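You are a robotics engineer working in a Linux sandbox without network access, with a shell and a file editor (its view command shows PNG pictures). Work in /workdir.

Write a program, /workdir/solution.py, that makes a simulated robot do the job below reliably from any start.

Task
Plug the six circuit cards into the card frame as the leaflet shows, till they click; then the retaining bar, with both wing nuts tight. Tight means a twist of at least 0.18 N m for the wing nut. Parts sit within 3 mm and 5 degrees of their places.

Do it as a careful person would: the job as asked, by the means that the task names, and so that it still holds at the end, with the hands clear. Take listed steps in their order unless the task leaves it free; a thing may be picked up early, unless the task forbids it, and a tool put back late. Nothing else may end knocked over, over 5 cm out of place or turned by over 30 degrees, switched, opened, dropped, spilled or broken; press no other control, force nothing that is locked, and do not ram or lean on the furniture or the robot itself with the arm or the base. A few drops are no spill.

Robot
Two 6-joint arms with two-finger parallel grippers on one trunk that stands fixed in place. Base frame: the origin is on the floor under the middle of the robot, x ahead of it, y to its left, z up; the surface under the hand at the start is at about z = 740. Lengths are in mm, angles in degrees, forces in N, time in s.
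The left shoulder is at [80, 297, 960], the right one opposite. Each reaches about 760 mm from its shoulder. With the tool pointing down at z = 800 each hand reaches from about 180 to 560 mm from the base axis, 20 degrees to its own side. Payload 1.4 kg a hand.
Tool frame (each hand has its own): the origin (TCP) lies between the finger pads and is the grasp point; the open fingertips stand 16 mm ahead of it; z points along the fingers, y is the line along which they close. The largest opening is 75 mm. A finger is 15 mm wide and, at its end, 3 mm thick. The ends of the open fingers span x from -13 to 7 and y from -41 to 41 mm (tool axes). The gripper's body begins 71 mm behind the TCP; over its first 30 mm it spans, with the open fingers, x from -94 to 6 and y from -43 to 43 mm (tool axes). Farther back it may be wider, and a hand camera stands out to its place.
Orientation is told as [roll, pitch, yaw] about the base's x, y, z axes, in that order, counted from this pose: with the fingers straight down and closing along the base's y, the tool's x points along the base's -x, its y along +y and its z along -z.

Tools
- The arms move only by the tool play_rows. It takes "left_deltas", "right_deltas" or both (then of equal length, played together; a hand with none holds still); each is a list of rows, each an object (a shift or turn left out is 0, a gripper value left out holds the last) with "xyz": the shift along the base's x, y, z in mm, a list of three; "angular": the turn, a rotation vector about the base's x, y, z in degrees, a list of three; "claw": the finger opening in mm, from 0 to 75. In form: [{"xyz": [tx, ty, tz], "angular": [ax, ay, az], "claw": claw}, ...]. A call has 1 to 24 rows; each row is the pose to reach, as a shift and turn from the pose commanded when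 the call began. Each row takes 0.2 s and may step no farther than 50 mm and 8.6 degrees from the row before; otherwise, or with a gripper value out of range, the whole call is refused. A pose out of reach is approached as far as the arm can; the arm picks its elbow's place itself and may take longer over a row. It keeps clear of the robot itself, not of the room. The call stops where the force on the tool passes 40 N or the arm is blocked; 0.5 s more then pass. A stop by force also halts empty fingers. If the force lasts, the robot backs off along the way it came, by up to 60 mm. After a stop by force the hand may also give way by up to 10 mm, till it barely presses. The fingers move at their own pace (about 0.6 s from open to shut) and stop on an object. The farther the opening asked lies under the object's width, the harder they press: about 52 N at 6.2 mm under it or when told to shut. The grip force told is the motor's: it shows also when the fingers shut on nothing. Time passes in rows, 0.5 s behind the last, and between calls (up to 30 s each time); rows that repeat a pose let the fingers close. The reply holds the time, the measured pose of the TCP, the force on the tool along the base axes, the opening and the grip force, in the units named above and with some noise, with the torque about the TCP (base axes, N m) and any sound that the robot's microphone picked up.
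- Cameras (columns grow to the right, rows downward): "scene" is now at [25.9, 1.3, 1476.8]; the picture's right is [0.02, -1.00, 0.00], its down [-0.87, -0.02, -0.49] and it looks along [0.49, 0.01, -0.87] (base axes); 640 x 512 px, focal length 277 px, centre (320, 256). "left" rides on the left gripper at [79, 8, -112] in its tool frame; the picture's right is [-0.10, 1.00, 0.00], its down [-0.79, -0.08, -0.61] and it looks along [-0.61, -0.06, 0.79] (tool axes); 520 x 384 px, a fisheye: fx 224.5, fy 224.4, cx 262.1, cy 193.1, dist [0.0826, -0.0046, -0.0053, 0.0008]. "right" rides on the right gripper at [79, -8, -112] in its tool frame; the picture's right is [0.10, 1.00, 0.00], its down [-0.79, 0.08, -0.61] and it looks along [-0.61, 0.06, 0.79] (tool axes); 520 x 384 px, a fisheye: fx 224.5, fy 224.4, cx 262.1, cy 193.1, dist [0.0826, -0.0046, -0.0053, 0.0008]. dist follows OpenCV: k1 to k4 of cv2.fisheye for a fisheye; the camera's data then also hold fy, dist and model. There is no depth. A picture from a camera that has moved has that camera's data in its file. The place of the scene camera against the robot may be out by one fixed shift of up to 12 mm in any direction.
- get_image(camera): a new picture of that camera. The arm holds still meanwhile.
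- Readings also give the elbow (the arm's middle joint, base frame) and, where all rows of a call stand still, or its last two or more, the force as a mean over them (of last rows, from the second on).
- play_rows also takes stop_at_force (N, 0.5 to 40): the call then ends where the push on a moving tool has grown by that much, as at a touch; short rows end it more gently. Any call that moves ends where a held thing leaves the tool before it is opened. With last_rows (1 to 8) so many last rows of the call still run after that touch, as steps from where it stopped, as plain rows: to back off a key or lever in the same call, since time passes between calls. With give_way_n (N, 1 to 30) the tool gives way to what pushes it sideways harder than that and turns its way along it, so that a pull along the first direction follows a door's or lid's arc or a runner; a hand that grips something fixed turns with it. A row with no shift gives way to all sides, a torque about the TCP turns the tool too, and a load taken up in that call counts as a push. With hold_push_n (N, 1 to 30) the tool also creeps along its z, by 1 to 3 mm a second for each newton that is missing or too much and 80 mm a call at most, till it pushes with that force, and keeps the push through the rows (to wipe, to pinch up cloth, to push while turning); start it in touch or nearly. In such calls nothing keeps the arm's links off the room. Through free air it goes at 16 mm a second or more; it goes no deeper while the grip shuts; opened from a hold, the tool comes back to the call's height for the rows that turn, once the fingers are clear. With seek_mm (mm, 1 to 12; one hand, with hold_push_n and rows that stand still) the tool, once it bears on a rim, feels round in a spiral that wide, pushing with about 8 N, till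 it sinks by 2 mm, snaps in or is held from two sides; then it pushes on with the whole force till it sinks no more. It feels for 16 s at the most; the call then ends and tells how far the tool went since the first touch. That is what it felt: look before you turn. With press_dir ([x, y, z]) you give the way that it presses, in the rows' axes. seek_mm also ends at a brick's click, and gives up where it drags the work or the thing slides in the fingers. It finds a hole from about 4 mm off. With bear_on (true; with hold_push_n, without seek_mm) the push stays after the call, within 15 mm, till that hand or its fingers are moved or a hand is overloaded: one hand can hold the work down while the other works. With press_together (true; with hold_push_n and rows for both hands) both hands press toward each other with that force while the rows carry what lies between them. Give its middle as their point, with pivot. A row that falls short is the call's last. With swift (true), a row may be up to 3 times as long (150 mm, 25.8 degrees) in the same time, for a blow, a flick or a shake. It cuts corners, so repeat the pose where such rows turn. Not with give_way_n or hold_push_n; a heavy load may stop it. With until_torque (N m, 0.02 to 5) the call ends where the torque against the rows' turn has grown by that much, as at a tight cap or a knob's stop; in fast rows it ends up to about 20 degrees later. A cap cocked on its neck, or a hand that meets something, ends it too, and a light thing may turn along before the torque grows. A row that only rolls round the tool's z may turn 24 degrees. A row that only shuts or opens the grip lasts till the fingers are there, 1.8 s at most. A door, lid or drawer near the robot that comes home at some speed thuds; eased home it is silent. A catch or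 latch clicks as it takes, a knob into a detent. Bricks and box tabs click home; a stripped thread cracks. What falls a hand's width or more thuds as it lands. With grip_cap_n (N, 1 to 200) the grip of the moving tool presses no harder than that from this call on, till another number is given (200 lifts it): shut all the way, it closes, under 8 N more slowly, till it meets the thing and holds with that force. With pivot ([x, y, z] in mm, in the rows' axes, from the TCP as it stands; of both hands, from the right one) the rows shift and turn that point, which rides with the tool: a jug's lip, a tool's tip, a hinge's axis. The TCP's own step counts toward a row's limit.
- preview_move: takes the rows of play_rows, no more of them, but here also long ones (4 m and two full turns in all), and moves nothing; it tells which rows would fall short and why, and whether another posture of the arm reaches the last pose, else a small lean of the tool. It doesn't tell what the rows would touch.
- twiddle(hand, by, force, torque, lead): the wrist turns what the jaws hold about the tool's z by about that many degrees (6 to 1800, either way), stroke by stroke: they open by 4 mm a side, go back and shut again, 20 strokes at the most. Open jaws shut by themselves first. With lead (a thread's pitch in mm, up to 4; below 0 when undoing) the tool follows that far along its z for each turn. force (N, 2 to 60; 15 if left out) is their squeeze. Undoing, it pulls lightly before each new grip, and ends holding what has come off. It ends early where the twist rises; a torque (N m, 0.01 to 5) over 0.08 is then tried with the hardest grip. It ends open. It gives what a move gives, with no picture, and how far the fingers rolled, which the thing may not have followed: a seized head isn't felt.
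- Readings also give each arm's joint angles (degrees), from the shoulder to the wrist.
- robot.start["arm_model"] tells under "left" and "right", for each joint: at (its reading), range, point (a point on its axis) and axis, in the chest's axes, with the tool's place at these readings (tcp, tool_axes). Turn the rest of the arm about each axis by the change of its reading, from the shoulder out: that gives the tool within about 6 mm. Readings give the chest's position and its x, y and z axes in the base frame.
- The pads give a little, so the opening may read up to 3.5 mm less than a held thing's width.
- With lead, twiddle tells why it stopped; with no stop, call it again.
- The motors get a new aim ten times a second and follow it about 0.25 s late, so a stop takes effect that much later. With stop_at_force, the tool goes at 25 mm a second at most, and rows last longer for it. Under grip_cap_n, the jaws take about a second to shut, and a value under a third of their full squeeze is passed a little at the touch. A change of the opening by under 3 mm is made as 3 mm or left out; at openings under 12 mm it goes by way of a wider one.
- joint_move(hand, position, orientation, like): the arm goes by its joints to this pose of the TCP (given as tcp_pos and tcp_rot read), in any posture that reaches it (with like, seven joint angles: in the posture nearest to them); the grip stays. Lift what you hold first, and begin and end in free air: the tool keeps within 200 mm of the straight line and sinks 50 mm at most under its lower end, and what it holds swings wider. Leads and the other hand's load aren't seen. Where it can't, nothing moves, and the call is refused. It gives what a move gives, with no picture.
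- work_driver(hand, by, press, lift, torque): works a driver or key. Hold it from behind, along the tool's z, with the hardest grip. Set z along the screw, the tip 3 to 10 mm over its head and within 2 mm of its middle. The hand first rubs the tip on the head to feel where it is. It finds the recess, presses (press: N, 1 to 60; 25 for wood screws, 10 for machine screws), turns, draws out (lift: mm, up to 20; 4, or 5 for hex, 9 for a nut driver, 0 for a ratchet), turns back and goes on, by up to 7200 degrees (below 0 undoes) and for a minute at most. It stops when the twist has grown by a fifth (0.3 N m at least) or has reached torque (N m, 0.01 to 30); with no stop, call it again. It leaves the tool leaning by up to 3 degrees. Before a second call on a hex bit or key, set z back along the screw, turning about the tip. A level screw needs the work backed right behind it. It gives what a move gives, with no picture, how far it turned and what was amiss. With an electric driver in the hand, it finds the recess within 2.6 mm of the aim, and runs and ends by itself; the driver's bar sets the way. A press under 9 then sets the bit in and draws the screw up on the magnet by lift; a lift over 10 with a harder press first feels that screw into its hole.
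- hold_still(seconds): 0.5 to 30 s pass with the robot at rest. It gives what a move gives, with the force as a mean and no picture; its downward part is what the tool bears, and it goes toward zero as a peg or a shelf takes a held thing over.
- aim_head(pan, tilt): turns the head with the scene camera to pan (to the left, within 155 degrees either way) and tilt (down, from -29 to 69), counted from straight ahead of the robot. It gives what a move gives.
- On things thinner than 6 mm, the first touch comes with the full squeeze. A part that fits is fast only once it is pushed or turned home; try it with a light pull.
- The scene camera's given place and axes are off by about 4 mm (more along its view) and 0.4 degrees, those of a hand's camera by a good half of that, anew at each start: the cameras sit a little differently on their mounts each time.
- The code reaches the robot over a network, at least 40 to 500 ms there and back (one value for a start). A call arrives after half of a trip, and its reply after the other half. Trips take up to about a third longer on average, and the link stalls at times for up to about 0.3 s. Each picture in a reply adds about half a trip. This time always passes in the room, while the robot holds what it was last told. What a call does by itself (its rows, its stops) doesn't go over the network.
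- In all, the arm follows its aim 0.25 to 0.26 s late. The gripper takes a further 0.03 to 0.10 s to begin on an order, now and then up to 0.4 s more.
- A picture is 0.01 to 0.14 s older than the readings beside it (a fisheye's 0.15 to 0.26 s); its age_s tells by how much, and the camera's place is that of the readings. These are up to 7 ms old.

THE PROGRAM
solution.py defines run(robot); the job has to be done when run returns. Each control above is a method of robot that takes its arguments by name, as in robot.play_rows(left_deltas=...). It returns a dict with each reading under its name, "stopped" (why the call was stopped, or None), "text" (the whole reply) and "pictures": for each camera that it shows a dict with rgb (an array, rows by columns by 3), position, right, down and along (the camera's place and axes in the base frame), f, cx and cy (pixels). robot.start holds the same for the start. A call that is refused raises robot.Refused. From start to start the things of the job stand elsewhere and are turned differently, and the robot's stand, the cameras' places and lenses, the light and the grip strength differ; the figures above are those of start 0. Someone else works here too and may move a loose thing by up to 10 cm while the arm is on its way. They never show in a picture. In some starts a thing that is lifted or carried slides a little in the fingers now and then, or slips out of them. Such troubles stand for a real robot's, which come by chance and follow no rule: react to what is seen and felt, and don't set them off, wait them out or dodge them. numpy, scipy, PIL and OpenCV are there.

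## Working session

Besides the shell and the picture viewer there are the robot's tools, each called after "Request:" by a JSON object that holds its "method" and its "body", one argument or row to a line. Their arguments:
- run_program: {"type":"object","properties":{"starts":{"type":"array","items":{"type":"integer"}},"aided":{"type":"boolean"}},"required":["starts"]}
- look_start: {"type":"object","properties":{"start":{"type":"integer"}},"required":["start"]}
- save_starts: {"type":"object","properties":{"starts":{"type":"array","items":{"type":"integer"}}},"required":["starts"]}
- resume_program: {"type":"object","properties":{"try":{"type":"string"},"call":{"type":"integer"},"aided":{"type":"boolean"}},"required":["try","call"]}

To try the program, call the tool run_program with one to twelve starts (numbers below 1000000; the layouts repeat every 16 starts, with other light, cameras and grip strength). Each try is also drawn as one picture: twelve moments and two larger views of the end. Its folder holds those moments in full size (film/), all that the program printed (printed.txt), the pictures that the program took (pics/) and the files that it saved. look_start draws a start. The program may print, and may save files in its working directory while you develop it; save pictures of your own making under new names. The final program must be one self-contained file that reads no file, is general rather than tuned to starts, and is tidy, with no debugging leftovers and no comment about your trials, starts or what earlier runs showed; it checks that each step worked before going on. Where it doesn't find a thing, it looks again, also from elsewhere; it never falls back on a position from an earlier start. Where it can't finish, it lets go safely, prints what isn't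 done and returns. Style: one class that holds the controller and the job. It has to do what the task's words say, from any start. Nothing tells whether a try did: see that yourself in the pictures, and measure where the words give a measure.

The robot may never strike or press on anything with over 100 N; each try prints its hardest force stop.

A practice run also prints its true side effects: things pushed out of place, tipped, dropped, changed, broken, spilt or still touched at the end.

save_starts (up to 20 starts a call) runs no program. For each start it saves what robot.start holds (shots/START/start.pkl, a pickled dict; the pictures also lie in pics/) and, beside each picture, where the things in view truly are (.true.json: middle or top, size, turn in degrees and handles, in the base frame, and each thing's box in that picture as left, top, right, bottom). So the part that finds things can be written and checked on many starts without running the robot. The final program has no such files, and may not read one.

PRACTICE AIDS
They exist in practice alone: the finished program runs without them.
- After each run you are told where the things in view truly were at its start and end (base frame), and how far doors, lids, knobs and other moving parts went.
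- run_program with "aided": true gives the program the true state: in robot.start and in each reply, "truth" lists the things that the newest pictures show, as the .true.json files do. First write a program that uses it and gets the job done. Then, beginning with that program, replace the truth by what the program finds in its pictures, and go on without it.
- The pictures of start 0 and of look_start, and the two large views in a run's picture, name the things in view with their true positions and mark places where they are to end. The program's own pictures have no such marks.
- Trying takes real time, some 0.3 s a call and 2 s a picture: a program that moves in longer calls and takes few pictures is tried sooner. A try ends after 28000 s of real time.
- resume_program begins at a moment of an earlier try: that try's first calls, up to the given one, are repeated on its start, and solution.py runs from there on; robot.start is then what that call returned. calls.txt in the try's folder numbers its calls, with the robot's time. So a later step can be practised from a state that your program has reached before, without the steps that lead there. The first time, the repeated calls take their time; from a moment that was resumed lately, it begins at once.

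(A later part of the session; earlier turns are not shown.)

```bash
cd /workdir && cat src/50_core.py src/55_move.py
```

```text
class CardFrameJob:
    """The controller of both arms, what it knows of the bench, and the job itself."""

    def __init__(self, robot):
        self.robot = robot
        self.random = np.random.default_rng(0)
        self.state, self.doubt = np.zeros(57), np.eye(57) * 1e4
        self.arms = {hand: Bag(lead=np.zeros(6), trim=np.zeros(6), adrift=False) for hand in SIDE}
        self.note(robot.start)
        spread = np.r_[[1.5] * 6, 0.4 * JOINT_SAG + 0.01, JOINT_PLAY, [0.4] * 3, [0.25] * 3]
        for hand, arm in self.arms.items():
            self.state[STATE[hand][6:12]] = JOINT_SAG
            self.doubt[STATE[hand], STATE[hand]] = spread ** 2
            arm.command, arm.looked_at = arm.read, arm.joints
            arm.mount = self.camera_mount(hand, view_of(robot.start['pictures'][hand]))
            arm.goal = self.tool(hand)
        self.bodies = {'frame': frame_solids(), 'card board': card_board_solids(),
                       'clamp board': clamp_board_solids()}
        self.parts = {colour: Bag(solids=card_solids('unknown'), on='card board', plain=False,
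                                  pose=flat(x, y, BOARD_TOP), spacing=2.0)
                      for colour, (x, y) in zip(LEAFLET, HOLDERS)}
        self.parts['bar'] = Bag(solids=bar_solids(), on='clamp board', plain=False,
                                pose=flat(-35, 0, 22, 90), spacing=1.5)
        self.walls = []

    # -------------------------------------------------------------- readings

    def call(self, name, **arguments):
        reply = getattr(self.robot, name)(**arguments)
        self.note(reply)
        return reply

    def note(self, reply):
        for hand, arm in self.arms.items():
            if hand + '_tcp_pos' in reply:
                turn = Rotation.from_euler('xyz', reply[hand + '_tcp_rot'], degrees=True)
                arm.read = pose(reply[hand + '_tcp_pos'], turn.as_matrix() @ DOWN)
                arm.joints = arm_joints(hand, arm.read)
                arm.opening = reply[hand + '_gripper_width']

    def camera_mount(self, hand, view):
        """Where a hand's camera truly sits, told by the fingers in its picture."""
        arm = self.arms[hand]
        backdrop = blind(box((-400, 300), (-400, 400), (150, 151), 'mat'))
        fingers = model_of([backdrop] + finger_solids(hand, arm.opening), 1.5)
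        view.free[245:] = 0
        given = inv(arm.read) @ view.pose
        found = fit_edges([(view, inv(given))], fingers, np.eye(4), [2.3] * 3 + [0.25] * 3)
        return inv(found.pose) @ given

    def play_kept(self, hand, joints):
        """How much of the play seen at the last look still holds at these joint angles."""
        return np.exp(-((joints - self.arms[hand].looked_at) / 12) ** 2)

    def bias(self, hand, joints):
        """True joint angles less those that the motors read."""
        offset, sag, play, _ = self.state[STATE[hand]].reshape(4, 6)
        return (offset + sag * weight_torques(hand, joints) + play * self.play_kept(hand, joints)
                - JOINT_BACKLASH * self.arms[hand].lead)

    def tool(self, hand):
        """The best guess at where the tool truly is."""
        joints = self.arms[hand].joints
        return arm_pose(hand, joints + self.bias(hand, joints))

    def mount(self, hand):
        return nudge(self.state[STATE[hand][18:]]) @ self.arms[hand].mount

    def where(self, name):
        """The pose of a hand, a large thing or a part, in the base frame."""
        if name in SIDE:
            return self.tool(name)
        if name in LANDMARKS:
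            x, y, yaw = self.state[STATE[name]]
            return flat(x, y, TABLE, yaw)
        if name == 'table':
            return pose((0, 0, TABLE))
        return self.where(self.parts[name].on) @ self.parts[name].pose

    def attach(self, name, support, where=None):
        """From now on the part rides with `support`."""
        where = self.where(name) if where is None else where
        self.parts[name].on, self.parts[name].pose = support, inv(self.where(support)) @ where

    def riders(self, support):
        return {name: part for name, part in self.parts.items() if part.on == support}

    def load_of(self, support, but=None):
        """The solids of the parts that ride with `support`, in its frame."""
        return [solid for name, part in self.riders(support).items() if name != but
                for solid in placed(part.solids, part.pose)]

    # -------------------------------------------------------------- seeing

    def unsettle(self, name, mm, degrees):
        """Allow that a large thing has moved by about this much."""
        self.doubt[STATE[name], STATE[name]] += np.square([mm, mm, degrees])

    def relocate(self, name, where):
        index = STATE[name]
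        self.state[index] = *where[:2, 3], yaw_of(where)
        self.doubt[index, :] = self.doubt[:, index] = 0
        self.unsettle(name, 8, 3)

    def model(self, name):
        """A large thing with what it bears; shiny loose parts serve as occluders only."""
        solids = list(self.bodies[name])
        for part in self.riders(name).values():
            solids += [s if part.plain else blind(s) for s in placed(part.solids, part.pose)]
        return model_of(solids)

    def look(self, hand):
        """Take a picture with a hand's camera and learn from the large things in it."""
        arm = self.arms[hand]
        view = view_of(self.call('get_image', camera=hand)['pictures'][hand])
        view.hand, view.sighted = hand, set()
        hide_gripper(view, hand, arm.opening, self.mount(hand))
        view.beyond = Bag(**{**vars(view), 'free': view.free.copy()})
        hide(view.beyond, self.load_of(hand), inv(self.mount(hand)), 4)

        play, kept = STATE[hand][12:18], self.play_kept(hand, arm.joints)
        self.state[play] *= kept
        self.doubt[play, :] *= kept[:, None]
        self.doubt[:, play] *= kept
        self.doubt[play, play] += JOINT_PLAY ** 2 * (1.5 - kept ** 2)
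        arm.looked_at = arm.joints
        for name in sorted(LANDMARKS, key=lambda n: norm(self.where(n)[:2, 3] - arm.read[:2, 3])):
            self.unsettle(name, 0.2, 0.05)
            self.sight(view, name)
        return view

    def camera(self, view):
        return self.tool(view.hand) @ self.mount(view.hand)

    def expected(self, view, name):
        """How a large thing should appear, and how that changes with the filter's state."""
        hand, joints = view.hand, self.arms[view.hand].joints
        where, tool = self.where(name), self.tool(hand)

        def into_thing(origin, axes):
            to_thing = where[:3, :3].T
            lever = np.radians(np.cross(axes.T, where[:3, 3] - origin)).T
            return np.block([[to_thing @ axes, to_thing @ lever], [np.zeros((3, 3)), to_thing @ axes]])

        by_joint = -into_thing(tool[:3, 3], np.eye(3)) @ arm_jacobian(hand, joints)
        jacobian = np.zeros((6, len(self.state)))
        jacobian[:, STATE[hand]] = np.hstack([by_joint, by_joint * weight_torques(hand, joints),
                                              by_joint, -into_thing(tool[:3, 3], tool[:3, :3])])
        jacobian[:, STATE[name]] = into_thing(where[:3, 3], np.eye(3))[:, [0, 1, 5]]
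        return inv(self.camera(view)) @ where, jacobian

    def sight(self, view, name):
        """Fit a large thing near where it is expected and correct the filter by it."""
        seen, jacobian = self.expected(view, name)
        if norm(seen[:3, 3]) > 520:
            return False
        model = self.model(name)
        spread = jacobian @ self.doubt @ jacobian.T
        loose = 4 * spread + np.diag([1.0] * 3 + [0.1] * 3)
        if np.trace(spread[:3, :3]) > 40:
            seen_at = self.scan(view, name, model, 30, (-4, -2, 0, 2, 4))
            found = fit_edges([(view.beyond, np.eye(4))], model, seen_at, loose, prior=seen)
        else:
            found = fit_edges([(view.beyond, np.eye(4))], model, seen, loose, (8, 4, 3))
        miss = step_of(inv(seen) @ found.pose)
        noise = 5 * found.spread + np.diag([0.01] * 3 + [0.001] * 3)
        self.trace('sight', name, found, miss, miss @ np.linalg.solve(spread + noise, miss))
        if found.count < 120 or found.quality < 0.55:
            return False
        if miss @ np.linalg.solve(spread + noise, miss) > 40:
            self.unsettle(name, 4, 1.5)
            spread = jacobian @ self.doubt @ jacobian.T
            if miss @ np.linalg.solve(spread + noise, miss) > 90:
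                return False
        gain = self.doubt @ jacobian.T @ np.linalg.inv(spread + noise)
        self.state += gain @ miss
        self.doubt -= gain @ jacobian @ self.doubt
        self.doubt = (self.doubt + self.doubt.T) / 2
        view.sighted.add(name)
        return True

    def scan(self, view, name, model, reach, turns):
        """The best match for a large thing within `reach` of its place, in the camera's frame."""
        camera = self.camera(view)
        best = match(view.beyond, camera, model, self.where(name), 25, 160, reach, turns, 3.0)[0]
        return inv(camera) @ best[1]

    def trace(self, *things):
        pass

    def refit(self, view, name, spread, spans=(8, 4, 3), start=None):
        """Fit a part in a picture; the pose found is in the frame of what bears it."""
        part = self.parts[name]
        start = part.pose if start is None else start
        around = self.bodies.get(part.on, []) + self.load_of(part.on, but=name)
        model = model_of(part.solids + [blind(s) for s in placed(around, inv(start))], part.spacing)
        to_camera = inv(self.camera(view)) @ self.where(part.on)
        found = fit_edges([(view if part.on in SIDE else view.beyond, to_camera)], model, start,
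                          spread, spans)
        self.trace('refit', name, found, step_of(inv(part.pose) @ found.pose))
        return found

    # -------------------------------------------------------------- moving

    def play(self, hand, aims, **options):
        """Send joint aims as rows; returns the last reply."""
        arm = self.arms[hand]
        poses = [arm.command]
        for joints in aims:
            start, goal = poses[-1], arm_pose(hand, np.clip(joints, JOINT_LOW - 1, JOINT_HIGH + 1))
            count = int(max(np.divide(gap(start, goal), (48, 8.2)))) + 1
            poses += [between(start, goal, (k + 1) / count) for k in range(count)]
        heard = ''
        for first in range(1, len(poses), 24):
            batch, origin = poses[first:first + 24], arm.command
            rows = [{'xyz': (p[:3, 3] - origin[:3, 3]).tolist(),
                     'angular': vec_of(p[:3, :3] @ origin[:3, :3].T).tolist()} for p in batch]
            reply = self.call('play_rows', **{hand + '_deltas': rows}, **options)
            heard += reply['text']
            arm.command = batch[-1]
            if reply['stopped'] or 'short by' in reply['text']:
                self.trace('cut', reply['stopped'], reply['text'])
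                arm.command, arm.goal, arm.adrift = arm.read, self.tool(hand), True
                break
        return Bag(stopped=reply['stopped'], clicked='click' in heard, text=heard)

    def follow(self, hand, path, forces=None, **options):
        """Take the tool through true joint angles, leading each joint by its friction."""
        arm = self.arms[hand]
        last, aims = arm_joints(hand, arm.goal), []
        for k, joints in enumerate(path):
            arm.lead = np.clip(arm.lead + (joints - last) / 0.25, -1, 1)
            arm.target = joints - self.bias(hand, joints - self.state[STATE[hand][:6]])
            extra = 0 if forces is None else yielding(hand, joints, forces[k])
            aims.append(arm.target + JOINT_FRICTION * arm.lead - JOINT_DROOP + arm.trim + extra)
            last = joints
        arm.goal = arm_pose(hand, last)
        return self.play(hand, aims + aims[-1:], **options)

    def line(self, hand, start, goal, step):
        """Joint angles along a straight line, slowing toward its end."""
        count = int(1.3 * max(np.divide(gap(start, goal), (step, min(step, 6))))) + 2
        shares = np.sin(np.pi / 2 * np.arange(1, count + 1) / count)
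        return [arm_joints(hand, between(start, goal, share)) for share in shares]

    def glide(self, hand, goal, step=6.0, **options):
        return self.follow(hand, self.line(hand, self.arms[hand].goal, goal, step), **options)

    def press(self, hand, force, start=(0, 0, 0), rows=4):
        """Stay in place and let the push go from `start` to `force`."""
        joints = arm_joints(hand, self.arms[hand].goal)
        return self.follow(hand, [joints] * rows, np.linspace(start, force, rows + 1)[1:])

    def retrim(self, hand):
        """After a move through free air: allow next time for what the joints fell short."""
        arm = self.arms[hand]
        if not arm.adrift:
            arm.trim = np.clip(arm.trim + 0.35 * (arm.target - arm.joints), -3, 3)

    def grip(self, hand, opening, **options):
        self.call('play_rows', **{hand + '_deltas': [{'claw': float(opening)}]}, **options)
        return self.arms[hand].opening

    def obstacles(self, but=()):
        frame = self.where('frame')
        blocks = [block(pose(), (-500, 1500), (-1500, 1500), (0, TABLE)),
                  block(frame, (-128, 128), (-62, 61), (0, 31)),
                  block(frame, (-95, 95), (-34, 34), (0, SOCKET_TOP))] + self.walls
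        blocks += [block(frame, (-95, 95), (34 * s, 43 * s), (0, GUIDE_TOP)) for s in (-1, 1)]
        for x in STUDS:
            blocks += [block(frame, (x - 6, x + 6), (-6, 6), (0, POST_TOP)),
                       block(frame, (x - 3, x + 3), (-3, 3), (0, STUD_TOP))]
        for name in LANDMARKS[1:]:
            blocks += blocks_of(self.bodies[name], self.where(name))
        for name, part in self.parts.items():
            if part.on not in SIDE and name not in but:
                blocks += blocks_of(part.solids, self.where(name))
        return blocks

    def outline(self, hand):
        """Points on the gripper and on what it holds."""
        load = self.load_of(hand)
        points = gripper_skin(hand, self.arms[hand].opening)
        return np.vstack([points, skin(load, 6)]) if load else points

    def route(self, hand, start, goal):
        """Joint angles from one pose to another that keep as clear of everything as may be."""
        points, blocks = self.outline(hand), self.obstacles()
        ends = [(end, clearance(points, end, blocks) - 1) for end in (start, goal)]

        def stopover(end, rise, drift):
            for share in np.linspace(1, 0, 11):
                trial = shifted(end, (*drift, share * rise))
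                if room_left(hand, trial) > 2:
                    return trial
            return end

        def rate(stops, enough):
            path, worst = [], 0.0
            for a, b in zip(stops, stops[1:]):
                joints, far = arm_joints(hand, a), arm_joints(hand, b)
                while norm(far - joints) > 1e-6 and worst > enough:
                    here = arm_pose(hand, joints)
                    room = clearance(points, here, blocks)
                    wanted = min([22] + [free + 0.3 * gap(here, end)[0] for end, free in ends])
                    worst = min(worst, room - wanted)
                    speed = gap(here, arm_pose(hand, joints + 0.01 * unit(far - joints)))
                    step = np.clip(0.8 * room, 7, 36)
                    stride = 0.01 / max(np.divide(speed, (step, min(0.4 * step, 7.5))))
                    joints = joints + min(stride, 9, norm(far - joints)) * unit(far - joints)
                    path.append(joints)
            return worst, path

        best = rate([start, goal], -np.inf)
        for attempt in range(60):
            if best[0] > -0.5:
                break
            drifts = self.random.normal(0, 2.0 * max(attempt - 3, 0), (2, 2))
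            rises = [30 * (attempt + 1)] * 2 if attempt < 4 else self.random.uniform(15, 170, 2)
            stops = [stopover(*choice) for choice in zip((start, goal), rises, drifts)]
            best = max(best, rate([start, *stops, goal], best[0]), key=lambda way: way[0])
        self.trace('route', best[0], attempt, len(best[1]))
        return best[1]

    def travel(self, hand, goal):
        """Go round all obstacles to a pose in free air."""
        arm = self.arms[hand]
        if room_left(hand, goal) < -1:
            raise RuntimeError('a place that the job needs is out of reach')
        for _ in range(3):
            if arm.adrift:
                self.anchor(hand)
            arm.goal = self.tool(hand)
            path = [arm_joints(hand, arm.goal)] + self.route(hand, arm.goal, goal)
            ease = [path[-1] + share * (path[max(len(path) - 2, 0)] - path[-1]) for share in (0.4, 0.1, 0)]
            self.follow(hand, path[1:-1] + ease)
            if not arm.adrift:
                return self.retrim(hand)
        raise RuntimeError(f'the {hand} arm is held up on its way')

    def anchor(self, hand):
        """After a stop the robot's aim is unknown: give it a known one."""
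        arm = self.arms[hand]
        here = raised(arm.read, 3)
        angles = Rotation.from_matrix(here[:3, :3] @ DOWN).as_euler('xyz', degrees=True)
        try:
            self.call('joint_move', hand=hand, position=here[:3, 3].tolist(),
                      orientation=angles.tolist(), like=np.insert(arm.joints, 2, 0).tolist())
            arm.command = here
        except self.robot.Refused:
            pass
        arm.adrift, arm.trim = False, np.zeros(6)

    def park(self, hand):
        self.travel(hand, aim((200, 480 * SIDE[hand], 1000), 40 * SIDE[hand]))

    def run_in(self, hand, goal, work, height):
        """A pose above the goal from which every joint has some way to go."""
        joints, pivot = arm_joints(hand, goal), carry(goal, work)
        axes = rot_z(bearing_of(hand, pivot))
        starts = [raised(turned(goal, axes @ turn, pivot), height)
                  for turn in product((-3, 3), (-4, -2, 0, 2, 4), (-3, 3))]
        return max(starts, key=lambda start: min(
            room_left(hand, start), (np.abs(arm_joints(hand, start) - joints) / JOINT_FRICTION).min()))

    def home_in(self, hand, wanted, look, work, within, height=12.0, tries=3):
        """Repeat one and the same approach till the camera shows the tool where it is wanted.

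        `work` holds the points (tool frame) that matter, `within` the level and the upright
        miss that they may have. Returns whether they got there.
        """
        def there():
            miss = carry(self.tool(hand), work) - carry(wanted(), work)
            self.trace('miss', miss, self.arms[hand].target - self.arms[hand].joints)
            return norm(miss[:, :2], axis=1).max() < within[0] and np.abs(miss[:, 2]).max() < within[1]

        offset = inv(wanted()) @ self.run_in(hand, wanted(), np.mean(work, 0), height)
        for _, repeat in product(range(tries), range(4)):
            goal = wanted()
            self.follow(hand, self.line(hand, self.arms[hand].goal, goal @ offset, 14)
                        + self.line(hand, goal @ offset, goal, 4))
            self.retrim(hand)
            if self.arms[hand].adrift:
                return False
            if repeat == 3 or there():
                if not look():
                    return False
                if there():
                    return True
        return False
```

```bash
cd /workdir && cat src/60_survey.py src/70_cards.py dev/dbg.py dev/x3.py dev/lib.py dev/mont.py dev/mk.sh dev/ed.py
```

```text
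    # -------------------------------------------------------------- finding things

    def overview(self, names=LANDMARKS):
        """Find large things with the head camera, the arms being out of its way."""
        sides = {'frame': 0, 'card board': 230, 'clamp board': -250}
        missing = set(names)
        for pan, tilt in ((0, 60), (20, 55), (-20, 55), (0, 69)):
            self.call('aim_head', pan=pan, tilt=tilt)
            view = view_of(self.call('get_image', camera='scene')['pictures']['scene'])
            for name in sorted(missing):
                model = self.model(name)
                height = 30 if name == 'frame' else BOARD_TOP
                rough = match(view, view.pose, model, flat(430, sides[name], TABLE), height,
                              190, 230, range(0, 360, 12), 5)[0][1]
                score, where = max((match(view, view.pose, model, rough @ flat(0, 0, 0, flip), height,
                                          190, 25, range(-9, 10, 3), 3.5)[0] for flip in (0, 180)),
                                   key=lambda result: result[0])
                self.trace('overview', name, score, where[:2, 3], yaw_of(where))
                if score > 0.4:
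                    self.relocate(name, where)
                    missing.remove(name)
            if not missing:
                return
        raise RuntimeError('not found: ' + ', '.join(sorted(missing)))

    def vantage(self, hand, spot, yaw, height):
        """A reachable pose at about this height from which the camera has a spot in view."""
        points, blocks = self.outline(hand), self.obstacles()
        heading = rot_z(yaw)[:, 0]
        inward = -rot_z(bearing_of(hand, spot))[:, 0]
        for back, lean in sorted(product(range(0, 300, 20), (0, 10, 20, 30)),
                                 key=lambda choice: choice[0] + 3 * choice[1]):
            place = np.r_[spot[:2], height] + back * inward + (30 - 2.0 * lean) * heading
            view = aim(place, yaw, lean)
            if room_left(hand, view) > 6 and clearance(points, view, blocks) > 18:
                return view
        raise RuntimeError('no place to look from')

    def survey(self):
        """Find the frame and the boards, then look closely with the hands."""
        for hand, arm in self.arms.items():
            path = np.linspace(arm_joints(hand, arm.goal),
                               arm_joints(hand, aim((200, 480 * SIDE[hand], 1000), 40 * SIDE[hand])), 14)
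            self.follow(hand, path[1:])
        self.overview()
        boards = np.array([self.where(name)[:3, 3] for name in LANDMARKS[1:]])
        back = boards[:, 0].mean() + 235
        self.walls = [block(pose(), (back, back + 200), (-900, 900), (0, TABLE + 270)),
                      block(pose(), (0, 900), (boards[1, 1] - 500, boards[1, 1] - 200), (0, TABLE + 110)),
                      block(pose(), (-150, 70), (-110, 110), (0, 1500))]

    def inspect(self, hand, name, turn=0.0, height=930.0, spot=(0, 0, 0)):
        """Look at a large thing from above; if it isn't there, find it again."""
        for attempt in range(4):
            place = carry(self.where(name), spot)
            yaw = bearing_of(hand, place) + turn * (-1) ** (attempt // 2)
            self.travel(hand, self.vantage(hand, place, yaw, height))
            view = self.look(hand)
            if name in view.sighted or self.regain(view, name):
                return view
            for arm in SIDE:
                self.park(arm)
            self.overview([name])
        raise RuntimeError(f'the {name} cannot be made out')

    def regain(self, view, name):
        """Search a picture widely for a large thing that has been moved."""
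        model = self.model(name)
        seen = self.scan(view, name, model, 125, range(-42, 43, 6))
        found = fit_edges([(view.beyond, np.eye(4))], model, seen, [10] * 3 + [4] * 3, (12, 6, 3))
        self.trace('regain', name, found)
        if found.quality < 0.6 or found.count < 200:
            return False
        self.relocate(name, self.camera(view) @ found.pose)
        return self.sight(view, name)

    def face_frame(self, hand):
        """Tell the frame's ends apart: the sockets' dark slits run out toward the red panel."""
        lead = 0.0
        for turn in (0, 50, -50):
            view = self.inspect(hand, 'frame', turn)
            model, seen = self.model('frame'), inv(self.camera(view)) @ self.where('frame')
            for x in SLOTS:
                front, rear = (colours_at(view, model, seen, [(x, s * y, SOCKET_TOP) for y in range(20, 33)])
                               for s in (-1, 1))
                if min(len(front), len(rear)) > 4:
                    lead += np.log((rear[:, 1].mean() + 5) / (front[:, 1].mean() + 5))
            self.trace('facing', lead)
            if abs(lead) > 1.2:
                break
        if lead < 0:
            self.state[STATE['frame'][2]] += 180
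            self.unsettle('frame', 1, 0.2)

    def sort_cards(self):
        """Tell which card stands in which holder, and which way it faces."""
        shades, blue = [[] for _ in HOLDERS], np.zeros((len(HOLDERS), 2, 2))
        for turn in (-55, 55):
            view = self.inspect('left', 'card board', turn, 900, (0, -30, 0))
            model = self.model('card board')
            seen = inv(self.camera(view)) @ self.where('card board')
            wood = np.median(colours_at(view, model, seen, list(product(
                range(-70, 71, 10), (-140, -35, -25, 90, 130), [BOARD_TOP]))), 0)
            view.image = view.image * (COLOURS['wood'][:3] / wood).astype(np.float32)
            for k, (x, y) in enumerate(HOLDERS):
                shades[k] += list(colours_at(view, model, seen, list(product(
                    (x - 1.5, x, x + 1.5), y + np.arange(-20, 21, 2), [BOARD_TOP + 78]))))
                for side, s in enumerate((-1, 1)):
                    face = colours_at(view, model, seen, list(product(
                        [x + 3 * s], y + np.arange(-32, 33, 1.5), BOARD_TOP + np.arange(36, 57, 2))))
                    blue[k, side] += (face[:, 2] > 0.75 * face[:, 0]).sum(), len(face)
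        looks = opponent(np.array([np.median(shade or [COLOURS['unknown'][:3]], 0) for shade in shades]))
        known = opponent(np.array([COLOURS[colour][:3] for colour in LEAFLET], float))
        costs = norm((known[:, None] - looks) * (0.7, 1, 1), axis=2)
        for colour, k in zip(LEAFLET, linear_sum_assignment(costs)[1]):
            behind, ahead = (blue[k, :, 0] + 2) / (blue[k, :, 1] + 30)
            self.trace('card', colour, k, costs[:, k], blue[k].ravel())
            card = self.parts[colour]
            card.solids, card.plain = card_solids(colour), True
            card.pose = (flat(*HOLDERS[k], BOARD_TOP, 0 if ahead > behind else 180)
                         @ pose((-0.4, 0, 0), rot_y(2.3)))

    # -------------------------------------------------------------- the cards

    def slot(self, colour, height=CARD_HOME):
        return self.where('frame') @ pose((SLOTS[LEAFLET.index(colour)], 0, height))

    def card_grip(self, colour):
        """The hand, and the grip on the handle's ends, that reach both holder and slot best."""
        options = []
        for hand, yaw, lean in product(SIDE, (0, 180), range(0, 41, 5)):
            grip = pinch((0, 0, 71.5), yaw, lean, 5.5)
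            take = self.where(colour) @ grip
            room = min(room_left(hand, p) for p in (
                take, raised(take, 35), self.slot(colour) @ grip, self.slot(colour, 92) @ grip))
            high = room_left(hand, self.slot(colour, 125) @ grip)
            options.append((lean / 10 + max(12 - room, 0) / 2 + 2 * (high < 2) + 2 * (hand == 'right'),
                            hand, yaw, lean, room, grip))
        best = min(options, key=lambda option: option[0])
        self.trace('grip', colour, *best[:5])
        return best[1], best[-1]

    def take_card(self, colour):
        hand, grip = self.card_grip(colour)
        card = self.parts[colour]
        self.grip(hand, 70)
        self.travel(hand, raised(self.where(colour) @ grip, 25))
        view = self.look(hand)
        found = self.refit(view, colour, [1, 1, 0.3, 0.3, 1, 0.5])
        card.pose = found.pose
        self.glide(hand, self.where(colour) @ grip, 5)
        self.trace('at', step_of(inv(self.where(colour) @ grip) @ self.tool(hand)))
        width = self.grip(hand, 0)
        self.trace('width', width)
        self.attach(colour, hand)
        self.glide(hand, raised(self.arms[hand].goal, 30), 6)
        self.unsettle('card board', 1.5, 0.5)
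        view = self.look(hand)
        card.pose = self.refit(view, colour, [2, 2, 2, 2, 3, 2]).pose
        self.trace('in hand', step_of(inv(card.pose) @ inv(grip)))
        return hand

    def plug_card(self, hand, colour):
        card = self.parts[colour]

        def wanted(height):
            return self.slot(colour, height) @ inv(card.pose)

        def look():
            view = self.look(hand)
            card.pose = self.refit(view, colour, [1, 0.5, 1, 0.7, 1.5, 0.7], (5, 3)).pose
            return 'frame' in view.sighted

        self.travel(hand, wanted(GUIDE_TOP + 14))
        look()
        corners = carry(card.pose, [(0, -38, 9), (0, 38, 9)])
        self.trace('homed', self.home_in(hand, lambda: wanted(GUIDE_TOP + 2), look, corners, (1.5, 3), 10))
        self.glide(hand, wanted(SOCKET_TOP + 12), 4)
        self.trace('in guides', step_of(inv(self.slot(colour)) @ self.where(colour)))
        reply = self.glide(hand, wanted(CARD_HOME), 4)
        self.trace('on socket', step_of(inv(self.slot(colour)) @ self.where(colour)))
        force = 0
        while not reply.clicked and force < 36:
            reply = self.press(hand, (0, 0, -force - 4), (0, 0, -force), 2)
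            force += 4
            self.trace('push', force, step_of(inv(self.slot(colour)) @ self.where(colour)), self.reply[hand + '_contact_force'])
        self.press(hand, (0, 0, 0), (0, 0, -force))
        look()
        self.trace('end', step_of(inv(self.slot(colour)) @ self.where(colour)))
        self.grip(hand, 66)
        self.attach(colour, 'frame', self.slot(colour))
        self.glide(hand, raised(self.arms[hand].goal, 25), 8)

import pickle, time
np.set_printoptions(precision=2, suppress=True, linewidth=220)
class Dev(CardFrameJob):
    def __init__(self, robot):
        self.log = open('trace.txt', 'w'); self.n = 0; self.pic = 0; self.now = robot.start['time']; self.snaps = []
        super().__init__(robot)
    def call(self, name, **k):
        self.n += 1
        r = super().call(name, **k); self.now = r.get('time', self.now); self.reply = r
        if name == 'get_image': self.pic = self.n; self.trace('PIC', k['camera'])
        for line in r['text'].split('\n'):
            if not line.startswith(('left_', 'right_', 'time', 'chest', 'head', 'picture')) and 'joints allow' not in line and line.strip(): self.trace('TEXT', line[:300])
        return r
    def look(self, hand):
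        v = super().look(hand); self.snap(hand); return v
    def snap(self, hand):
        import copy
        self.snaps.append(dict(n=self.pic, hand=hand, state=self.state.copy(), doubt=self.doubt.copy(), walls=self.walls,
            arms={h: copy.deepcopy(vars(a)) for h, a in self.arms.items()}, parts={k: copy.deepcopy({a: b for a, b in vars(p).items() if a != 'solids'}) for k, p in self.parts.items()}))
    def trace(self, *things):
        out = []
        for t in things:
            if isinstance(t, Bag) and hasattr(t, 'quality'): out.append('q%.2f n%d' % (t.quality, t.count))
            elif isinstance(t, float): out.append('%.2f' % t)
            elif isinstance(t, np.ndarray): out.append(' '.join(str(t).split()))
            else: out.append(str(t))
        print('%d %.0fs' % (self.n, self.now), *out, file=self.log, flush=True)
    def dump(self):
        pickle.dump(self.snaps, open('snaps.pkl', 'wb'))
def run(robot):
    job = Dev(robot)
    try:
        main(job)
    except Exception:
        import traceback; traceback.print_exc(); print(traceback.format_exc(), file=job.log, flush=True)
    finally:
        job.dump()
def main(j):
    j.survey()
    j.face_frame('left')
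    j.sort_cards()
    for c in LEAFLET[:3]:
        h=j.take_card(c); j.plug_card(h,c)
    j.inspect('left','frame',30,950)
import numpy as np, cv2, pickle, glob, json, time, sys
from types import SimpleNamespace as Bag
from numpy.linalg import norm
from scipy.spatial.transform import Rotation
np.set_printoptions(precision=2, suppress=True, linewidth=200)
for _f in sorted(glob.glob('/workdir/src/[0-4]*.py')): exec(open(_f).read())
def overlay(view, items, sc=3, crop=None, g=0.8):
    im=(255*(np.clip(view.raw,0,255)/255.)**g).astype(np.uint8)[...,::-1].copy()
    im[view.free<0.5]//=2
    H,W=im.shape[:2]
    im=cv2.resize(im,None,fx=sc,fy=sc,interpolation=cv2.INTER_CUBIC); allp=[]
    for k,(model,seen) in enumerate(items):
        idx,px,n=visible_edges(view,model,seen); allp.append(px)
        for p in (px+0.5)*sc-0.5:
            cv2.circle(im,tuple(np.round(p*8).astype(int)),6,[(255,255,0),(255,0,255),(0,255,255)][k%3],-1,cv2.LINE_AA,3)
    if crop is None:
        a=np.vstack(allp); lo=np.maximum(a.min(0)-8,0).astype(int); hi=np.minimum(a.max(0)+8,[W,H]).astype(int); crop=(*lo,*hi)
    im=im[int(crop[1]*sc):int(crop[3]*sc),int(crop[0]*sc):int(crop[2]*sc)]
    return im[::-1,::-1].copy() if view.dist is not None else im
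def sheet(ims,cols,out='/workdir/tmp/m.png',maxw=1600):
    rows=[]
    for r in range(0,len(ims),cols):
        h=max(i.shape[0] for i in ims[r:r+cols]); rows.append(np.hstack([np.pad(i,((0,h-i.shape[0]+2),(0,2),(0,0))) for i in ims[r:r+cols]]))
    w=max(r.shape[1] for r in rows); im=np.vstack([np.pad(r,((0,0),(0,w-r.shape[1]),(0,0))) for r in rows])
    s=min(1,maxw/w,maxw/im.shape[0]); cv2.imwrite(out,cv2.resize(im,None,fx=s,fy=s,interpolation=cv2.INTER_AREA))
def load(run):
    out=[]
    for tag,cam,r in pickle.load(open(glob.glob(f'/workdir/runs/{run}*/log.pkl')[0],'rb')):
        v=view_of(r['pictures'][cam]); v.tag=tag; v.hand=cam; v.r=r
        if cam!='scene' and cam+'_tcp_pos' in r:
            v.tool=pose(r[cam+'_tcp_pos'],Rotation.from_euler('xyz',r[cam+'_tcp_rot'],degrees=True).as_matrix()@np.diag([-1.,1,-1])); v.opening=r[cam+'_gripper_width']
        out.append(v)
    return out
def bundle(build, P, free, shots, spans=(5,3,3,2,2), spacing=2.0, spread=(15,15,15,4,4,4), verbose=True):
    """shots: Bag(views=[(view,to_cam)], pose, arg). Schur-eliminated shape fit."""
    P=dict(P)
    for span in spans:
        cache={}
        def mods(arg):
            if arg not in cache:
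                M=model_of(build(P,*arg),spacing); D=[]
                for k in free:
                    for eps in (1e-3,-1e-3,1e-5):
                        M2=model_of(build({**P,k:P[k]+eps},*arg),spacing)
                        if M2.points.shape==M.points.shape: break
                    D.append((M2.points-M.points)/eps if M2.points.shape==M.points.shape else 0*M.points)
                cache[arg]=(M,np.stack(D,-1))
            return cache[arg]
        H=np.eye(len(free))*0.3; g=np.zeros(len(free)); qs=[]; rs=[]
        for s in shots:
            args=getattr(s,'args',None) or [getattr(s,'arg',())]*len(s.views)
            sp=np.array(getattr(s,'spread',spread),float)
            for it in range(3):
                Js=[];Ks=[];ms=[];ws=[];tw=0
                for (v,tc),arg in zip(s.views,args):
                    M,D=mods(arg); e=edge_evidence(v,M,tc@s.pose,span)
                    if e is None: continue
                    J,m,w=edge_terms(v,e,tc@s.pose,max(0.4*span,0.7)); Js.append(J);ms.append(m);ws.append(w);Ks.append(np.einsum('nd,ndk->nk',J[:,:3],D[e.index])); tw+=e.weight.sum()
                J,K,m,w=map(np.concatenate,(Js,Ks,ms,ws))
                A=(J.T*w)@J+np.diag(sp**-2.); b=(J.T*w)@m
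                if hasattr(s,'prior'): b=b-np.diag(sp**-2.)@step_of(inv(s.prior)@s.pose)
                s.A,s.B,s.b=A,(J.T*w)@K,b
                if it<2: s.pose=s.pose@nudge(np.linalg.solve(A,b))
            H+=(K.T*w)@K-s.B.T@np.linalg.solve(A,s.B); g+=(K.T*w)@m-s.B.T@np.linalg.solve(A,b)
            s.quality=w.sum()/tw; qs.append(s.quality); rs.append(np.sqrt((w*m*m).sum()/w.sum()))
        d=np.linalg.solve(H,g)
        for s in shots: s.pose=s.pose@nudge(np.linalg.solve(s.A,s.b-s.B@d))
        for k,x in zip(free,d): P[k]=P[k]+x
        if verbose: print(span,'q %.3f rms %.3f'%(np.mean(qs),np.mean(rs)),'step %.2f'%np.abs(d).max())
    print({k:round(float(x),2) for k,x in P.items()})
    return P
def start_views(i):
    s=pickle.load(open(f'/workdir/shots/{i}/start.pkl','rb')); out={}
    for cam,p in s['pictures'].items():
        v=view_of(p); v.hand=cam; v.r=s; out[cam]=v
        if cam!='scene': v.tool=pose(s[cam+'_tcp_pos'],Rotation.from_euler('xyz',s[cam+'_tcp_rot'],degrees=True).as_matrix()@np.diag([-1.,1,-1])); v.opening=s[cam+'_gripper_width']
    return out
def truth(i):
    T={}
    for c in ['scene','left','right']:
        for t in json.load(open(f'/workdir/shots/{i}/pics/000_{c}.true.json'))['things']: T[(t['name'],tuple(t['centre']))]=t
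    return list(T.values())
def calib(v):
    M=model_of([blind(box((-400,300),(-400,400),(150,151),'mat'))]+finger_solids(v.hand,v.opening),1.5)
    w=Bag(**vars(v)); w.free=v.free.copy(); w.free[245:]=0
    f=fit_edges([(w,inv(v.pose)@v.tool)],M,np.eye(4),[2.3,2.3,2.3,.25,.25,.25])
    return inv(f.pose)@inv(v.tool)@v.pose
def prep(V,start):
    mounts={h:calib(start_views(start)[h]) for h in('left','right')}
    for v in V:
        if v.hand!='scene':
            v.mount=mounts[v.hand]; v.pose=v.tool@v.mount; hide_gripper(v,v.hand,v.opening,v.mount)
    return V
import cv2, numpy as np, sys
def mont(files, out, cols=2, sc=2.0, rot=True, crop=None):
    ims=[]
    for f in files:
        im=cv2.imread(f) if isinstance(f,str) else f
        if crop: im=im[crop[1]:crop[3],crop[0]:crop[2]]
        if rot: im=im[::-1,::-1]
        im=cv2.resize(im,None,fx=sc,fy=sc,interpolation=cv2.INTER_CUBIC)
        if isinstance(f,str): cv2.putText(im,f.split('/')[-1][:-4],(5,18),0,0.6,(0,255,255),1)
        ims.append(im)
    h=max(i.shape[0] for i in ims); w=max(i.shape[1] for i in ims)
    ims=[np.pad(i,((0,h-i.shape[0]),(0,w-i.shape[1]),(0,0))) for i in ims]
    while len(ims)%cols: ims.append(np.zeros_like(ims[0]))
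    cv2.imwrite(out,np.vstack([np.hstack(ims[r:r+cols]) for r in range(0,len(ims),cols)]))
if __name__=='__main__':
    import argparse,glob
    a=argparse.ArgumentParser(); a.add_argument('dir'); a.add_argument('ids',nargs='+'); a.add_argument('-c',type=int,default=2); a.add_argument('-s',type=float,default=1.5); a.add_argument('-o',default='tmp/m.png'); a.add_argument('-n',action='store_true'); a.add_argument('--crop',type=int,nargs=4)
    a=a.parse_args()
    d=glob.glob(f'runs/{a.dir}*')[0]
    mont([sorted(glob.glob(f'{d}/pics/{int(i):03d}_*.png'))[0] for i in a.ids],a.o,a.c,a.s,not a.n,a.crop)
def cr(run,i,x0,y0,w,h,s,g=1.0):
    import glob
    im=cv2.imread(glob.glob(f'runs/{run}*/pics/{i:03d}_*.png')[0])[::-1,::-1]
    im=(255*(im/255.)**g).astype(np.uint8)
    return cv2.resize(im[y0:y0+h,x0:x0+w],None,fx=s,fy=s,interpolation=cv2.INTER_CUBIC)
#!/bin/bash
cd /workdir; cat src/[0-8]*.py dev/dbg.py dev/$1.py > solution.py; python3 -c "import ast;ast.parse(open('solution.py').read())"
def sub(f,a,b):
    f='/workdir/src/'+[x for x in __import__('os').listdir('/workdir/src') if x.startswith(f)][0]
    s=open(f).read(); assert s.count(a)==1,(f,a,s.count(a)); open(f,'w').write(s.replace(a,b))
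```

```bash
cd /workdir && ls runs | tail -5; grep -vE "PIC|taken|route 0.00|sight c|stops so far" runs/011_start0/trace.txt | cut -c1-210 | grep -vE "^(left_|right_|time|chest|head)" | sed -n 14,140p
```

```text
009_start6
010_start1
010_start2
011_start0
011_start5
10 22s grip yellow 0.00 left 0 0 17.73
14 30s sight frame q0.74 n161 [ 0.28 -0.01 0.43 -0.04 -0.07 -0.05] 0.35
14 30s refit yellow q0.79 n184 [ 0.52 -0. -0.04 0.05 -0.56 0.19]
15 32s at [-0.91 -0.07 0.22 0. 0.02 0.3 ]
16 34s width 51.00
18 36s sight frame q0.75 n187 [ 0.31 0.38 -0.08 0.06 -0.07 -0.07] 0.38
18 36s refit yellow q0.69 n230 [-3.67 -1.5 -2.3 0.39 2.92 0.39]
18 36s in hand [ 4.34 -0.28 2.31 -0.68 -2.99 -0.68]
20 41s sight frame q0.78 n1342 [ 0.7 -0.73 1.37 -0.24 -0.19 -0.02] 2.16
20 41s refit yellow q0.64 n231 [-0.88 -0.16 -0.71 -0.17 1.01 -0.46]
21 44s miss [[-1.63 2.36 -1.34] [-1.76 2.55 -1.62]] [ 0.22 0.05 -0.46 0.03 0.09 0.04]
22 46s miss [[-1.18 1.27 -0.95] [-1.03 1.05 -0.71]] [-0.15 0.02 -0.25 0.02 -0.28 0.08]
23 48s miss [[-0.55 1.11 -0.6 ] [-0.53 1.09 -0.62]] [ 0.05 -0.07 -0.06 -0.08 -0.06 0.07]
24 48s sight frame q0.77 n1321 [ 0.31 -0.6 0.4 -0.19 0. -0.01] 0.81
24 48s refit yellow q0.63 n231 [ 0.84 -0.08 0.55 -0.22 -0.83 -0.23]
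24 48s miss [[-0.21 1.16 0.01] [-0.04 0.92 -0.22]] [ 0.05 -0.07 -0.06 -0.08 -0.06 0.07]
24 48s homed True
25 52s in guides [-0.54 0.96 31.65 0.24 -0.19 -0.06]
26 54s on socket [-0.7 1.56 30.13 1.13 -0.43 -0.32]
27 55s push 4 [-0.77 1.48 29.76 1.32 -0.63 -0.31] [-2.4, -1.4, 21.8]
28 56s push 8 [-1.04 1.27 29.43 1.52 -0.44 -0.4 ] [-3.4, -1.4, 24.0]
29 58s push 12 [-1.73 0.9 27.79 1.64 -0.05 -0.4 ] [-5.9, -1.1, 25.6]
30 59s push 16 [-3.86 0.12 24.66 1.66 0.55 -0.4 ] [-5.5, -1.4, 29.0]
31 60s push 20 [-5.13 -0.28 23.46 1.67 0.75 -0.41] [-5.2, -1.5, 33.1]
32 61s push 24 [-5.48 -0.29 22.74 1.97 0.94 -0.4 ] [-5.6, -2.4, 36.5]
33 62s push 28 [-5.54 -0.43 22.32 2.17 1.03 -0.39] [-6.9, -2.3, 38.7]
34 63s TEXT stopped in row 2 (left hand): the force on the tool passed its limit at 41 N (the readings are from after the stop); the commanded pose is now the measured one
34 63s cut stopped in row 2 (left hand): the force on the tool passed its limit at 41 N (the readings are from after the stop); the commanded pose is now the measured one time: 63.4
left joints allow a turn about the tool's z of: [100.0, -140.0]
stopped in row 2 (left hand): the force on the tool passed its limit at 41 N (the readings are from after the stop); the commanded pose is now the measured one
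34 63s push 32 [-2.87 1.05 29.72 2.83 0.32 -0.35] [0.6, 0.9, 3.0]
35 65s push 36 [-4.26 -1.93 -0.03 1.49 1.86 -0.12] [1.4, 0.0, 26.8]
37 66s sight frame q0.75 n1032 [-1.41 -0.07 0.81 -0.07 0.35 -0.05] 3.02
37 66s refit yellow q0.62 n228 [ 2.5 0.07 1.8 -0.09 -2.75 0.37]
37 66s end [ 0.86 0.93 5.21 1.98 -1.27 0.24]
39 70s grip blue 0.00 left 0 0 12.66
41 71s route -0.04 0 8
43 74s sight frame q0.49 n288 [-0.35 0.27 0.35 -0.18 -0.05 -0.03] 0.30
43 74s refit blue q0.81 n185 [ 0.48 -0.24 -0.3 0.05 -0.2 0.03]
44 77s at [1.72 0.45 0.48 0.29 0.53 0.17]
45 78s width 51.00
47 81s sight frame q0.64 n318 [-0.76 -0.69 0.67 -0.28 0. -0.25] 0.98
47 81s refit blue q0.76 n221 [-1.64 1.63 -3.5 0.45 3.85 -0.05]
47 81s in hand [-0.32 -0.07 2.65 -0.45 -3.43 -0.13]
49 86s sight frame q0.77 n1366 [-0.21 0.87 0.6 0.25 0.17 0.09] 2.27
49 86s refit blue q0.64 n221 [-2.55 -0.13 -1.69 -0.11 2.99 -0.09]
50 88s miss [[-1.19 1.52 -0.87] [-1.06 1.34 -1.05]] [ 0.02 -0.4 0.37 -0.56 -0.05 0.2 ]
51 91s miss [[-0.98 1.59 -0.29] [-0.85 1.4 -0.48]] [ 0.11 -0.05 -0.03 -0.23 0.07 0.28]
52 93s miss [[-1.1 0.56 -0.47] [-1.21 0.72 -0.42]] [-0.05 0.19 -0.41 0.17 -0.08 -0.19]
53 93s sight frame q0.74 n1255 [-0.31 0.03 0.12 0.21 0.29 -0.02] 4.21
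53 93s refit blue q0.69 n221 [ 1.14 0.04 0.51 -0.03 -1.19 -0.14]
53 93s miss [[-0.49 0.07 0.1 ] [-0.48 0.07 0.14]] [-0.05 0.19 -0.41 0.17 -0.08 -0.19]
53 93s homed True
54 96s in guides [ 1.27 0.37 32.47 0.06 -0.9 -0.05]
55 99s on socket [ 1.29 0.16 31.88 0.25 -1.31 -0.03]
56 100s push 4 [ 1.18 -0.06 31.55 0.24 -1.5 0.07] [0.8, 0.9, 21.4]
57 101s push 8 [ 0.97 -0.17 30.86 0.14 -1.5 0.06] [-3.1, 2.3, 22.8]
58 102s push 12 [ 0.62 -0.78 29.65 0.05 -1.4 0.05] [-3.6, 2.1, 26.7]
59 103s push 16 [-2.28 -2.42 25.44 -0.13 -0.71 -0.06] [-1.3, 1.6, 29.8]
60 104s push 20 [-2.56 -2.58 24.93 -0.22 -0.6 0.03] [-0.9, 0.9, 33.9]
61 106s push 24 [-2.67 -2.89 24.64 -0.32 -0.6 0.02] [-2.1, 2.2, 36.9]
62 107s TEXT stopped in row 3 (left hand): the force on the tool passed its limit at 42 N (the readings are from after the stop); the commanded pose is now the measured one
62 107s cut stopped in row 3 (left hand): the force on the tool passed its limit at 42 N (the readings are from after the stop); the commanded pose is now the measured one time: 107.0
left joints allow a turn about the tool's z of: [100.0, -140.0]
stopped in row 3 (left hand): the force on the tool passed its limit at 42 N (the readings are from after the stop); the commanded pose is now the measured one
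62 107s push 28 [-2.49 -1.29 32.05 0.07 -0.91 -0.05] [0.1, -0.1, 1.8]
63 108s push 32 [-6.6 -2.96 11.26 -0.57 0.59 -0.19] [-1.1, -0.2, 26.7]
64 110s push 36 [-7.26 -3.28 9.9 -0.56 0.89 -0.19] [-1.9, 0.7, 30.9]
66 111s sight frame q0.72 n1276 [-0.35 -0.79 0.52 -0.18 0.12 0.03] 1.96
66 111s refit blue q0.69 n219 [ 2.8 -0.06 2.06 -0.23 -3.33 -0.27]
66 111s end [ 0.73 0.21 19.55 -0.07 -3.65 -0.36]
68 114s grip red 0.50 left 0 5 14.05
70 116s route -0.46 0 20
72 121s sight frame q0.77 n60 [ 0.13 0.13 -0.47 0.07 -0.04 0.08] 0.07
72 121s refit red q0.74 n185 [ 0.55 -0.08 -0.14 -0. -0.56 -0.13]
73 124s at [-0.89 -1.25 -0.13 -0.28 -0.07 -0.48]
74 126s width 51.00
76 128s sight frame q0.79 n59 [ 0.21 -0.43 -0.24 0.04 -0.03 0.02] 0.25
76 128s refit red q0.57 n233 [-3.93 -0.04 -4.16 0.21 4.36 -1.61]
76 128s in hand [ 4.98 -0.16 4.08 -0.09 -4.52 2.01]
79 136s sight frame q0.68 n1185 [ 0.39 0.3 0.82 0.29 -0.23 0.14] 2.13
79 136s refit red q0.59 n234 [ 0.43 -0.31 0.88 -0.26 -0.87 0.55]
80 138s miss [[-2.13 0.48 -1.4 ] [-2.11 0.44 -1.84]] [ 0.04 0.16 -0.64 0.28 0.29 0.03]
81 141s miss [[-0.69 -0.24 -0.4 ] [-0.85 -0.01 -0.47]] [-0.03 0.21 -0.44 0.32 0.03 -0.25]
82 141s sight frame q0.66 n1243 [ 0.01 -0.43 0.08 0.19 -0.08 0.04] 1.70
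82 141s refit red q0.64 n234 [-0.64 0.02 0. -0.01 0.41 -0.17]
82 141s miss [[-0.54 0.63 -0.36] [-0.57 0.67 -0.42]] [-0.03 0.21 -0.44 0.32 0.03 -0.25]
82 141s homed True
83 144s in guides [ 0.59 -0.46 33.46 -0.25 -0.48 -0.02]
84 146s on socket [ 1.21 -1.66 32.54 -0.55 -1.28 -0.08]
85 147s push 4 [ 0.84 -2.03 31.84 -0.84 -1.58 0.07] [-0.4, 2.3, 19.7]
86 148s push 8 [ 0.47 -2.33 31.2 -1.13 -1.68 0.22] [1.0, 1.6, 23.1]
87 150s push 12 [ 0.33 -2.81 30.67 -1.52 -1.78 0.26] [-1.4, 4.7, 25.6]
88 151s push 16 [-2.84 -4.05 25.43 -2.02 -0.99 0.39] [0.4, 4.5, 28.0]
89 152s push 20 [-3.63 -4.38 23.77 -2.31 -0.9 0.45] [-0.4, 4.8, 30.6]
90 153s push 24 [-3.93 -4.22 22.91 -2.6 -0.91 0.5 ] [0.6, 3.3, 35.0]
91 154s TEXT stopped in row 3 (left hand): the arm was blocked; the commanded pose is now the measured one
91 154s cut stopped in row 3 (left hand): the arm was blocked; the commanded pose is now the measured one time: 154.4
left joints allow a turn about the tool's z of: [100.0, -140.0]
stopped in row 3 (left hand): the arm was blocked; the commanded pose is now the measured one
91 154s push 28 [ 0.42 -2.23 30.93 -2.99 -2.11 0.9 ] [1.0, 0.2, 2.3]
92 156s push 32 [-4.95 -5. 21.26 -5.05 -0.97 1.01] [-0.2, 3.8, 33.0]
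93 156s TEXT stopped in row 1 (left hand): the arm was blocked; the commanded pose is now the measured one
93 156s cut stopped in row 1 (left hand): the arm was blocked; the commanded pose is now the measured one time: 156.5
left joints allow a turn about the tool's z of: [100.0, -140.0]
stopped in row 1 (left hand): the arm was blocked; the commanded pose is now the measured one
93 156s push 36 [ 0.21 -2.99 29.78 -5.12 -2.47 1.13] [0.5, 0.2, 2.5]
95 158s sight frame q0.64 n1121 [ 0.23 -1.93 -1.18 0.19 0.37 -0.38] 12.13
95 158s refit red q0.52 n232 [ 1.76 -0.6 1.53 -0.3 -1.9 0.63]
95 158s end [ 1.87 -1.1 31.71 -6.23 -4.63 2.15]
100 165s sight frame q0.67 n2354 [-0.37 2.08 -0.12 -0.21 -0.43 0.13] 10.53
```

```bash
cd /workdir && ls runs/011_start0 runs/011_start0/pics | tr '\n' ' '; python3 dev/mont.py 011_start0 25 38 67 96 -s 2.2 -c 2 --crop 90 60 430 340
```

```text
runs/011_start0: calls.txt film film.png pics printed.txt snaps.pkl solution.py trace.txt  runs/011_start0/pics: 000_left.json 000_left.png 000_right.json 000_right.png 000_scene.json 000_scene.png 005_scene.json 005_scene.png 008_left.json 008_left.png 010_left.json 010_left.png 013_left.json 013_left.png 018_left.json 018_left.png 023_left.json 023_left.png 025_left.json 025_left.png 030_left.json 030_left.png 046_left.json 046_left.png 053_left.json 053_left.png 058_left.json 058_left.png 061_left.json 061_left.png 066_left.json 066_left.png 082_left.json 082_left.png 090_left.json 090_left.png 095_left.json 095_left.png 099_left.json 099_left.png 102_left.json 102_left.png 117_left.json 117_left.png 123_left.json 123_left.png Traceback (most recent call last):
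  File "/workdir/dev/mont.py", line 20, in <module>
    mont([sorted(glob.glob(f'{d}/pics/{int(i):03d}_*.png'))[0] for i in a.ids],a.o,a.c,a.s,not a.n,a.crop)
          ~~~~~~~~~~~~~~~~~~~~~~~~~~~~~~~~~~~~~~~~~~~~~~~~~^^^
IndexError: list index out of range
```

View /workdir/tmp/m.png

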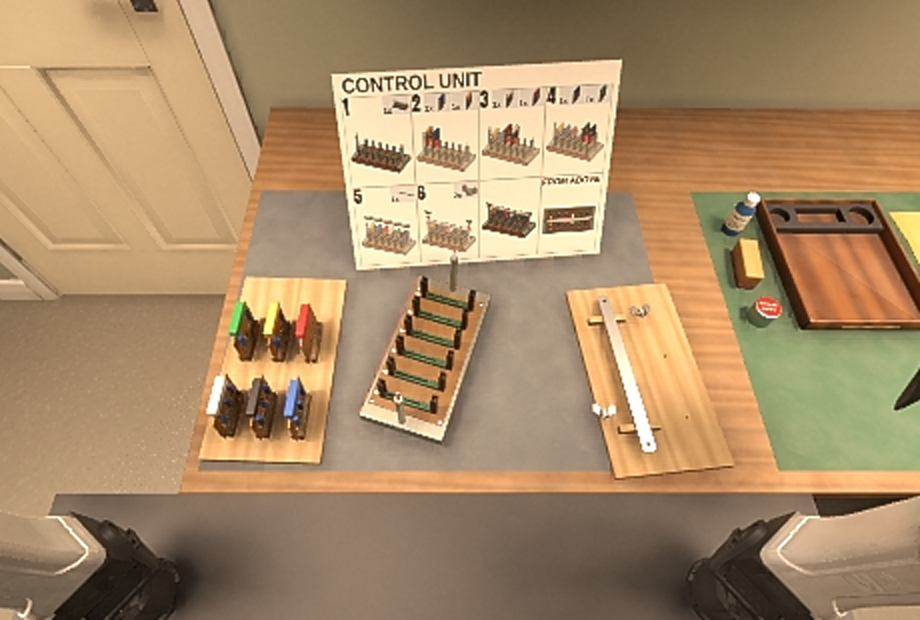

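```bash
cd /workdir && grep PIC runs/011_start0/trace.txt | cut -d' ' -f1 | tr '\n' ' '; echo; head -40 runs/011_start0/calls.txt | cut -c1-120; python3 dev/mont.py 011_start0 30 46 82 117 -s 2.2 -c 2 --crop 90 60 430 340
```

```text
4 6 8 10 14 18 20 24 37 43 47 49 53 66 72 76 79 82 95 100 
1 3.5 s play_rows
2 7.0 s play_rows
3 8.1 s aim_head
4 8.2 s get_image
5 14.2 s play_rows
6 14.3 s get_image
7 17.7 s play_rows
8 17.8 s get_image
9 22.4 s play_rows
10 22.4 s get_image
11 23.6 s play_rows
12 29.0 s play_rows
13 29.8 s play_rows
14 29.8 s get_image
15 32.4 s play_rows
16 33.9 s play_rows
17 36.3 s play_rows
18 36.3 s get_image
19 41.1 s play_rows
20 41.2 s get_image
21 43.8 s play_rows
22 46.1 s play_rows
23 48.5 s play_rows
24 48.6 s get_image
25 51.8 s play_rows
26 54.2 s play_rows
27 55.4 s play_rows
28 56.5 s play_rows
29 57.7 s play_rows
30 58.9 s play_rows
31 60.1 s play_rows
32 61.3 s play_rows
33 62.5 s play_rows
34 63.4 s play_rows
35 64.8 s play_rows
36 66.4 s play_rows
37 66.4 s get_image
38 67.6 s play_rows
39 69.6 s play_rows
40 70.5 s play_rows
```

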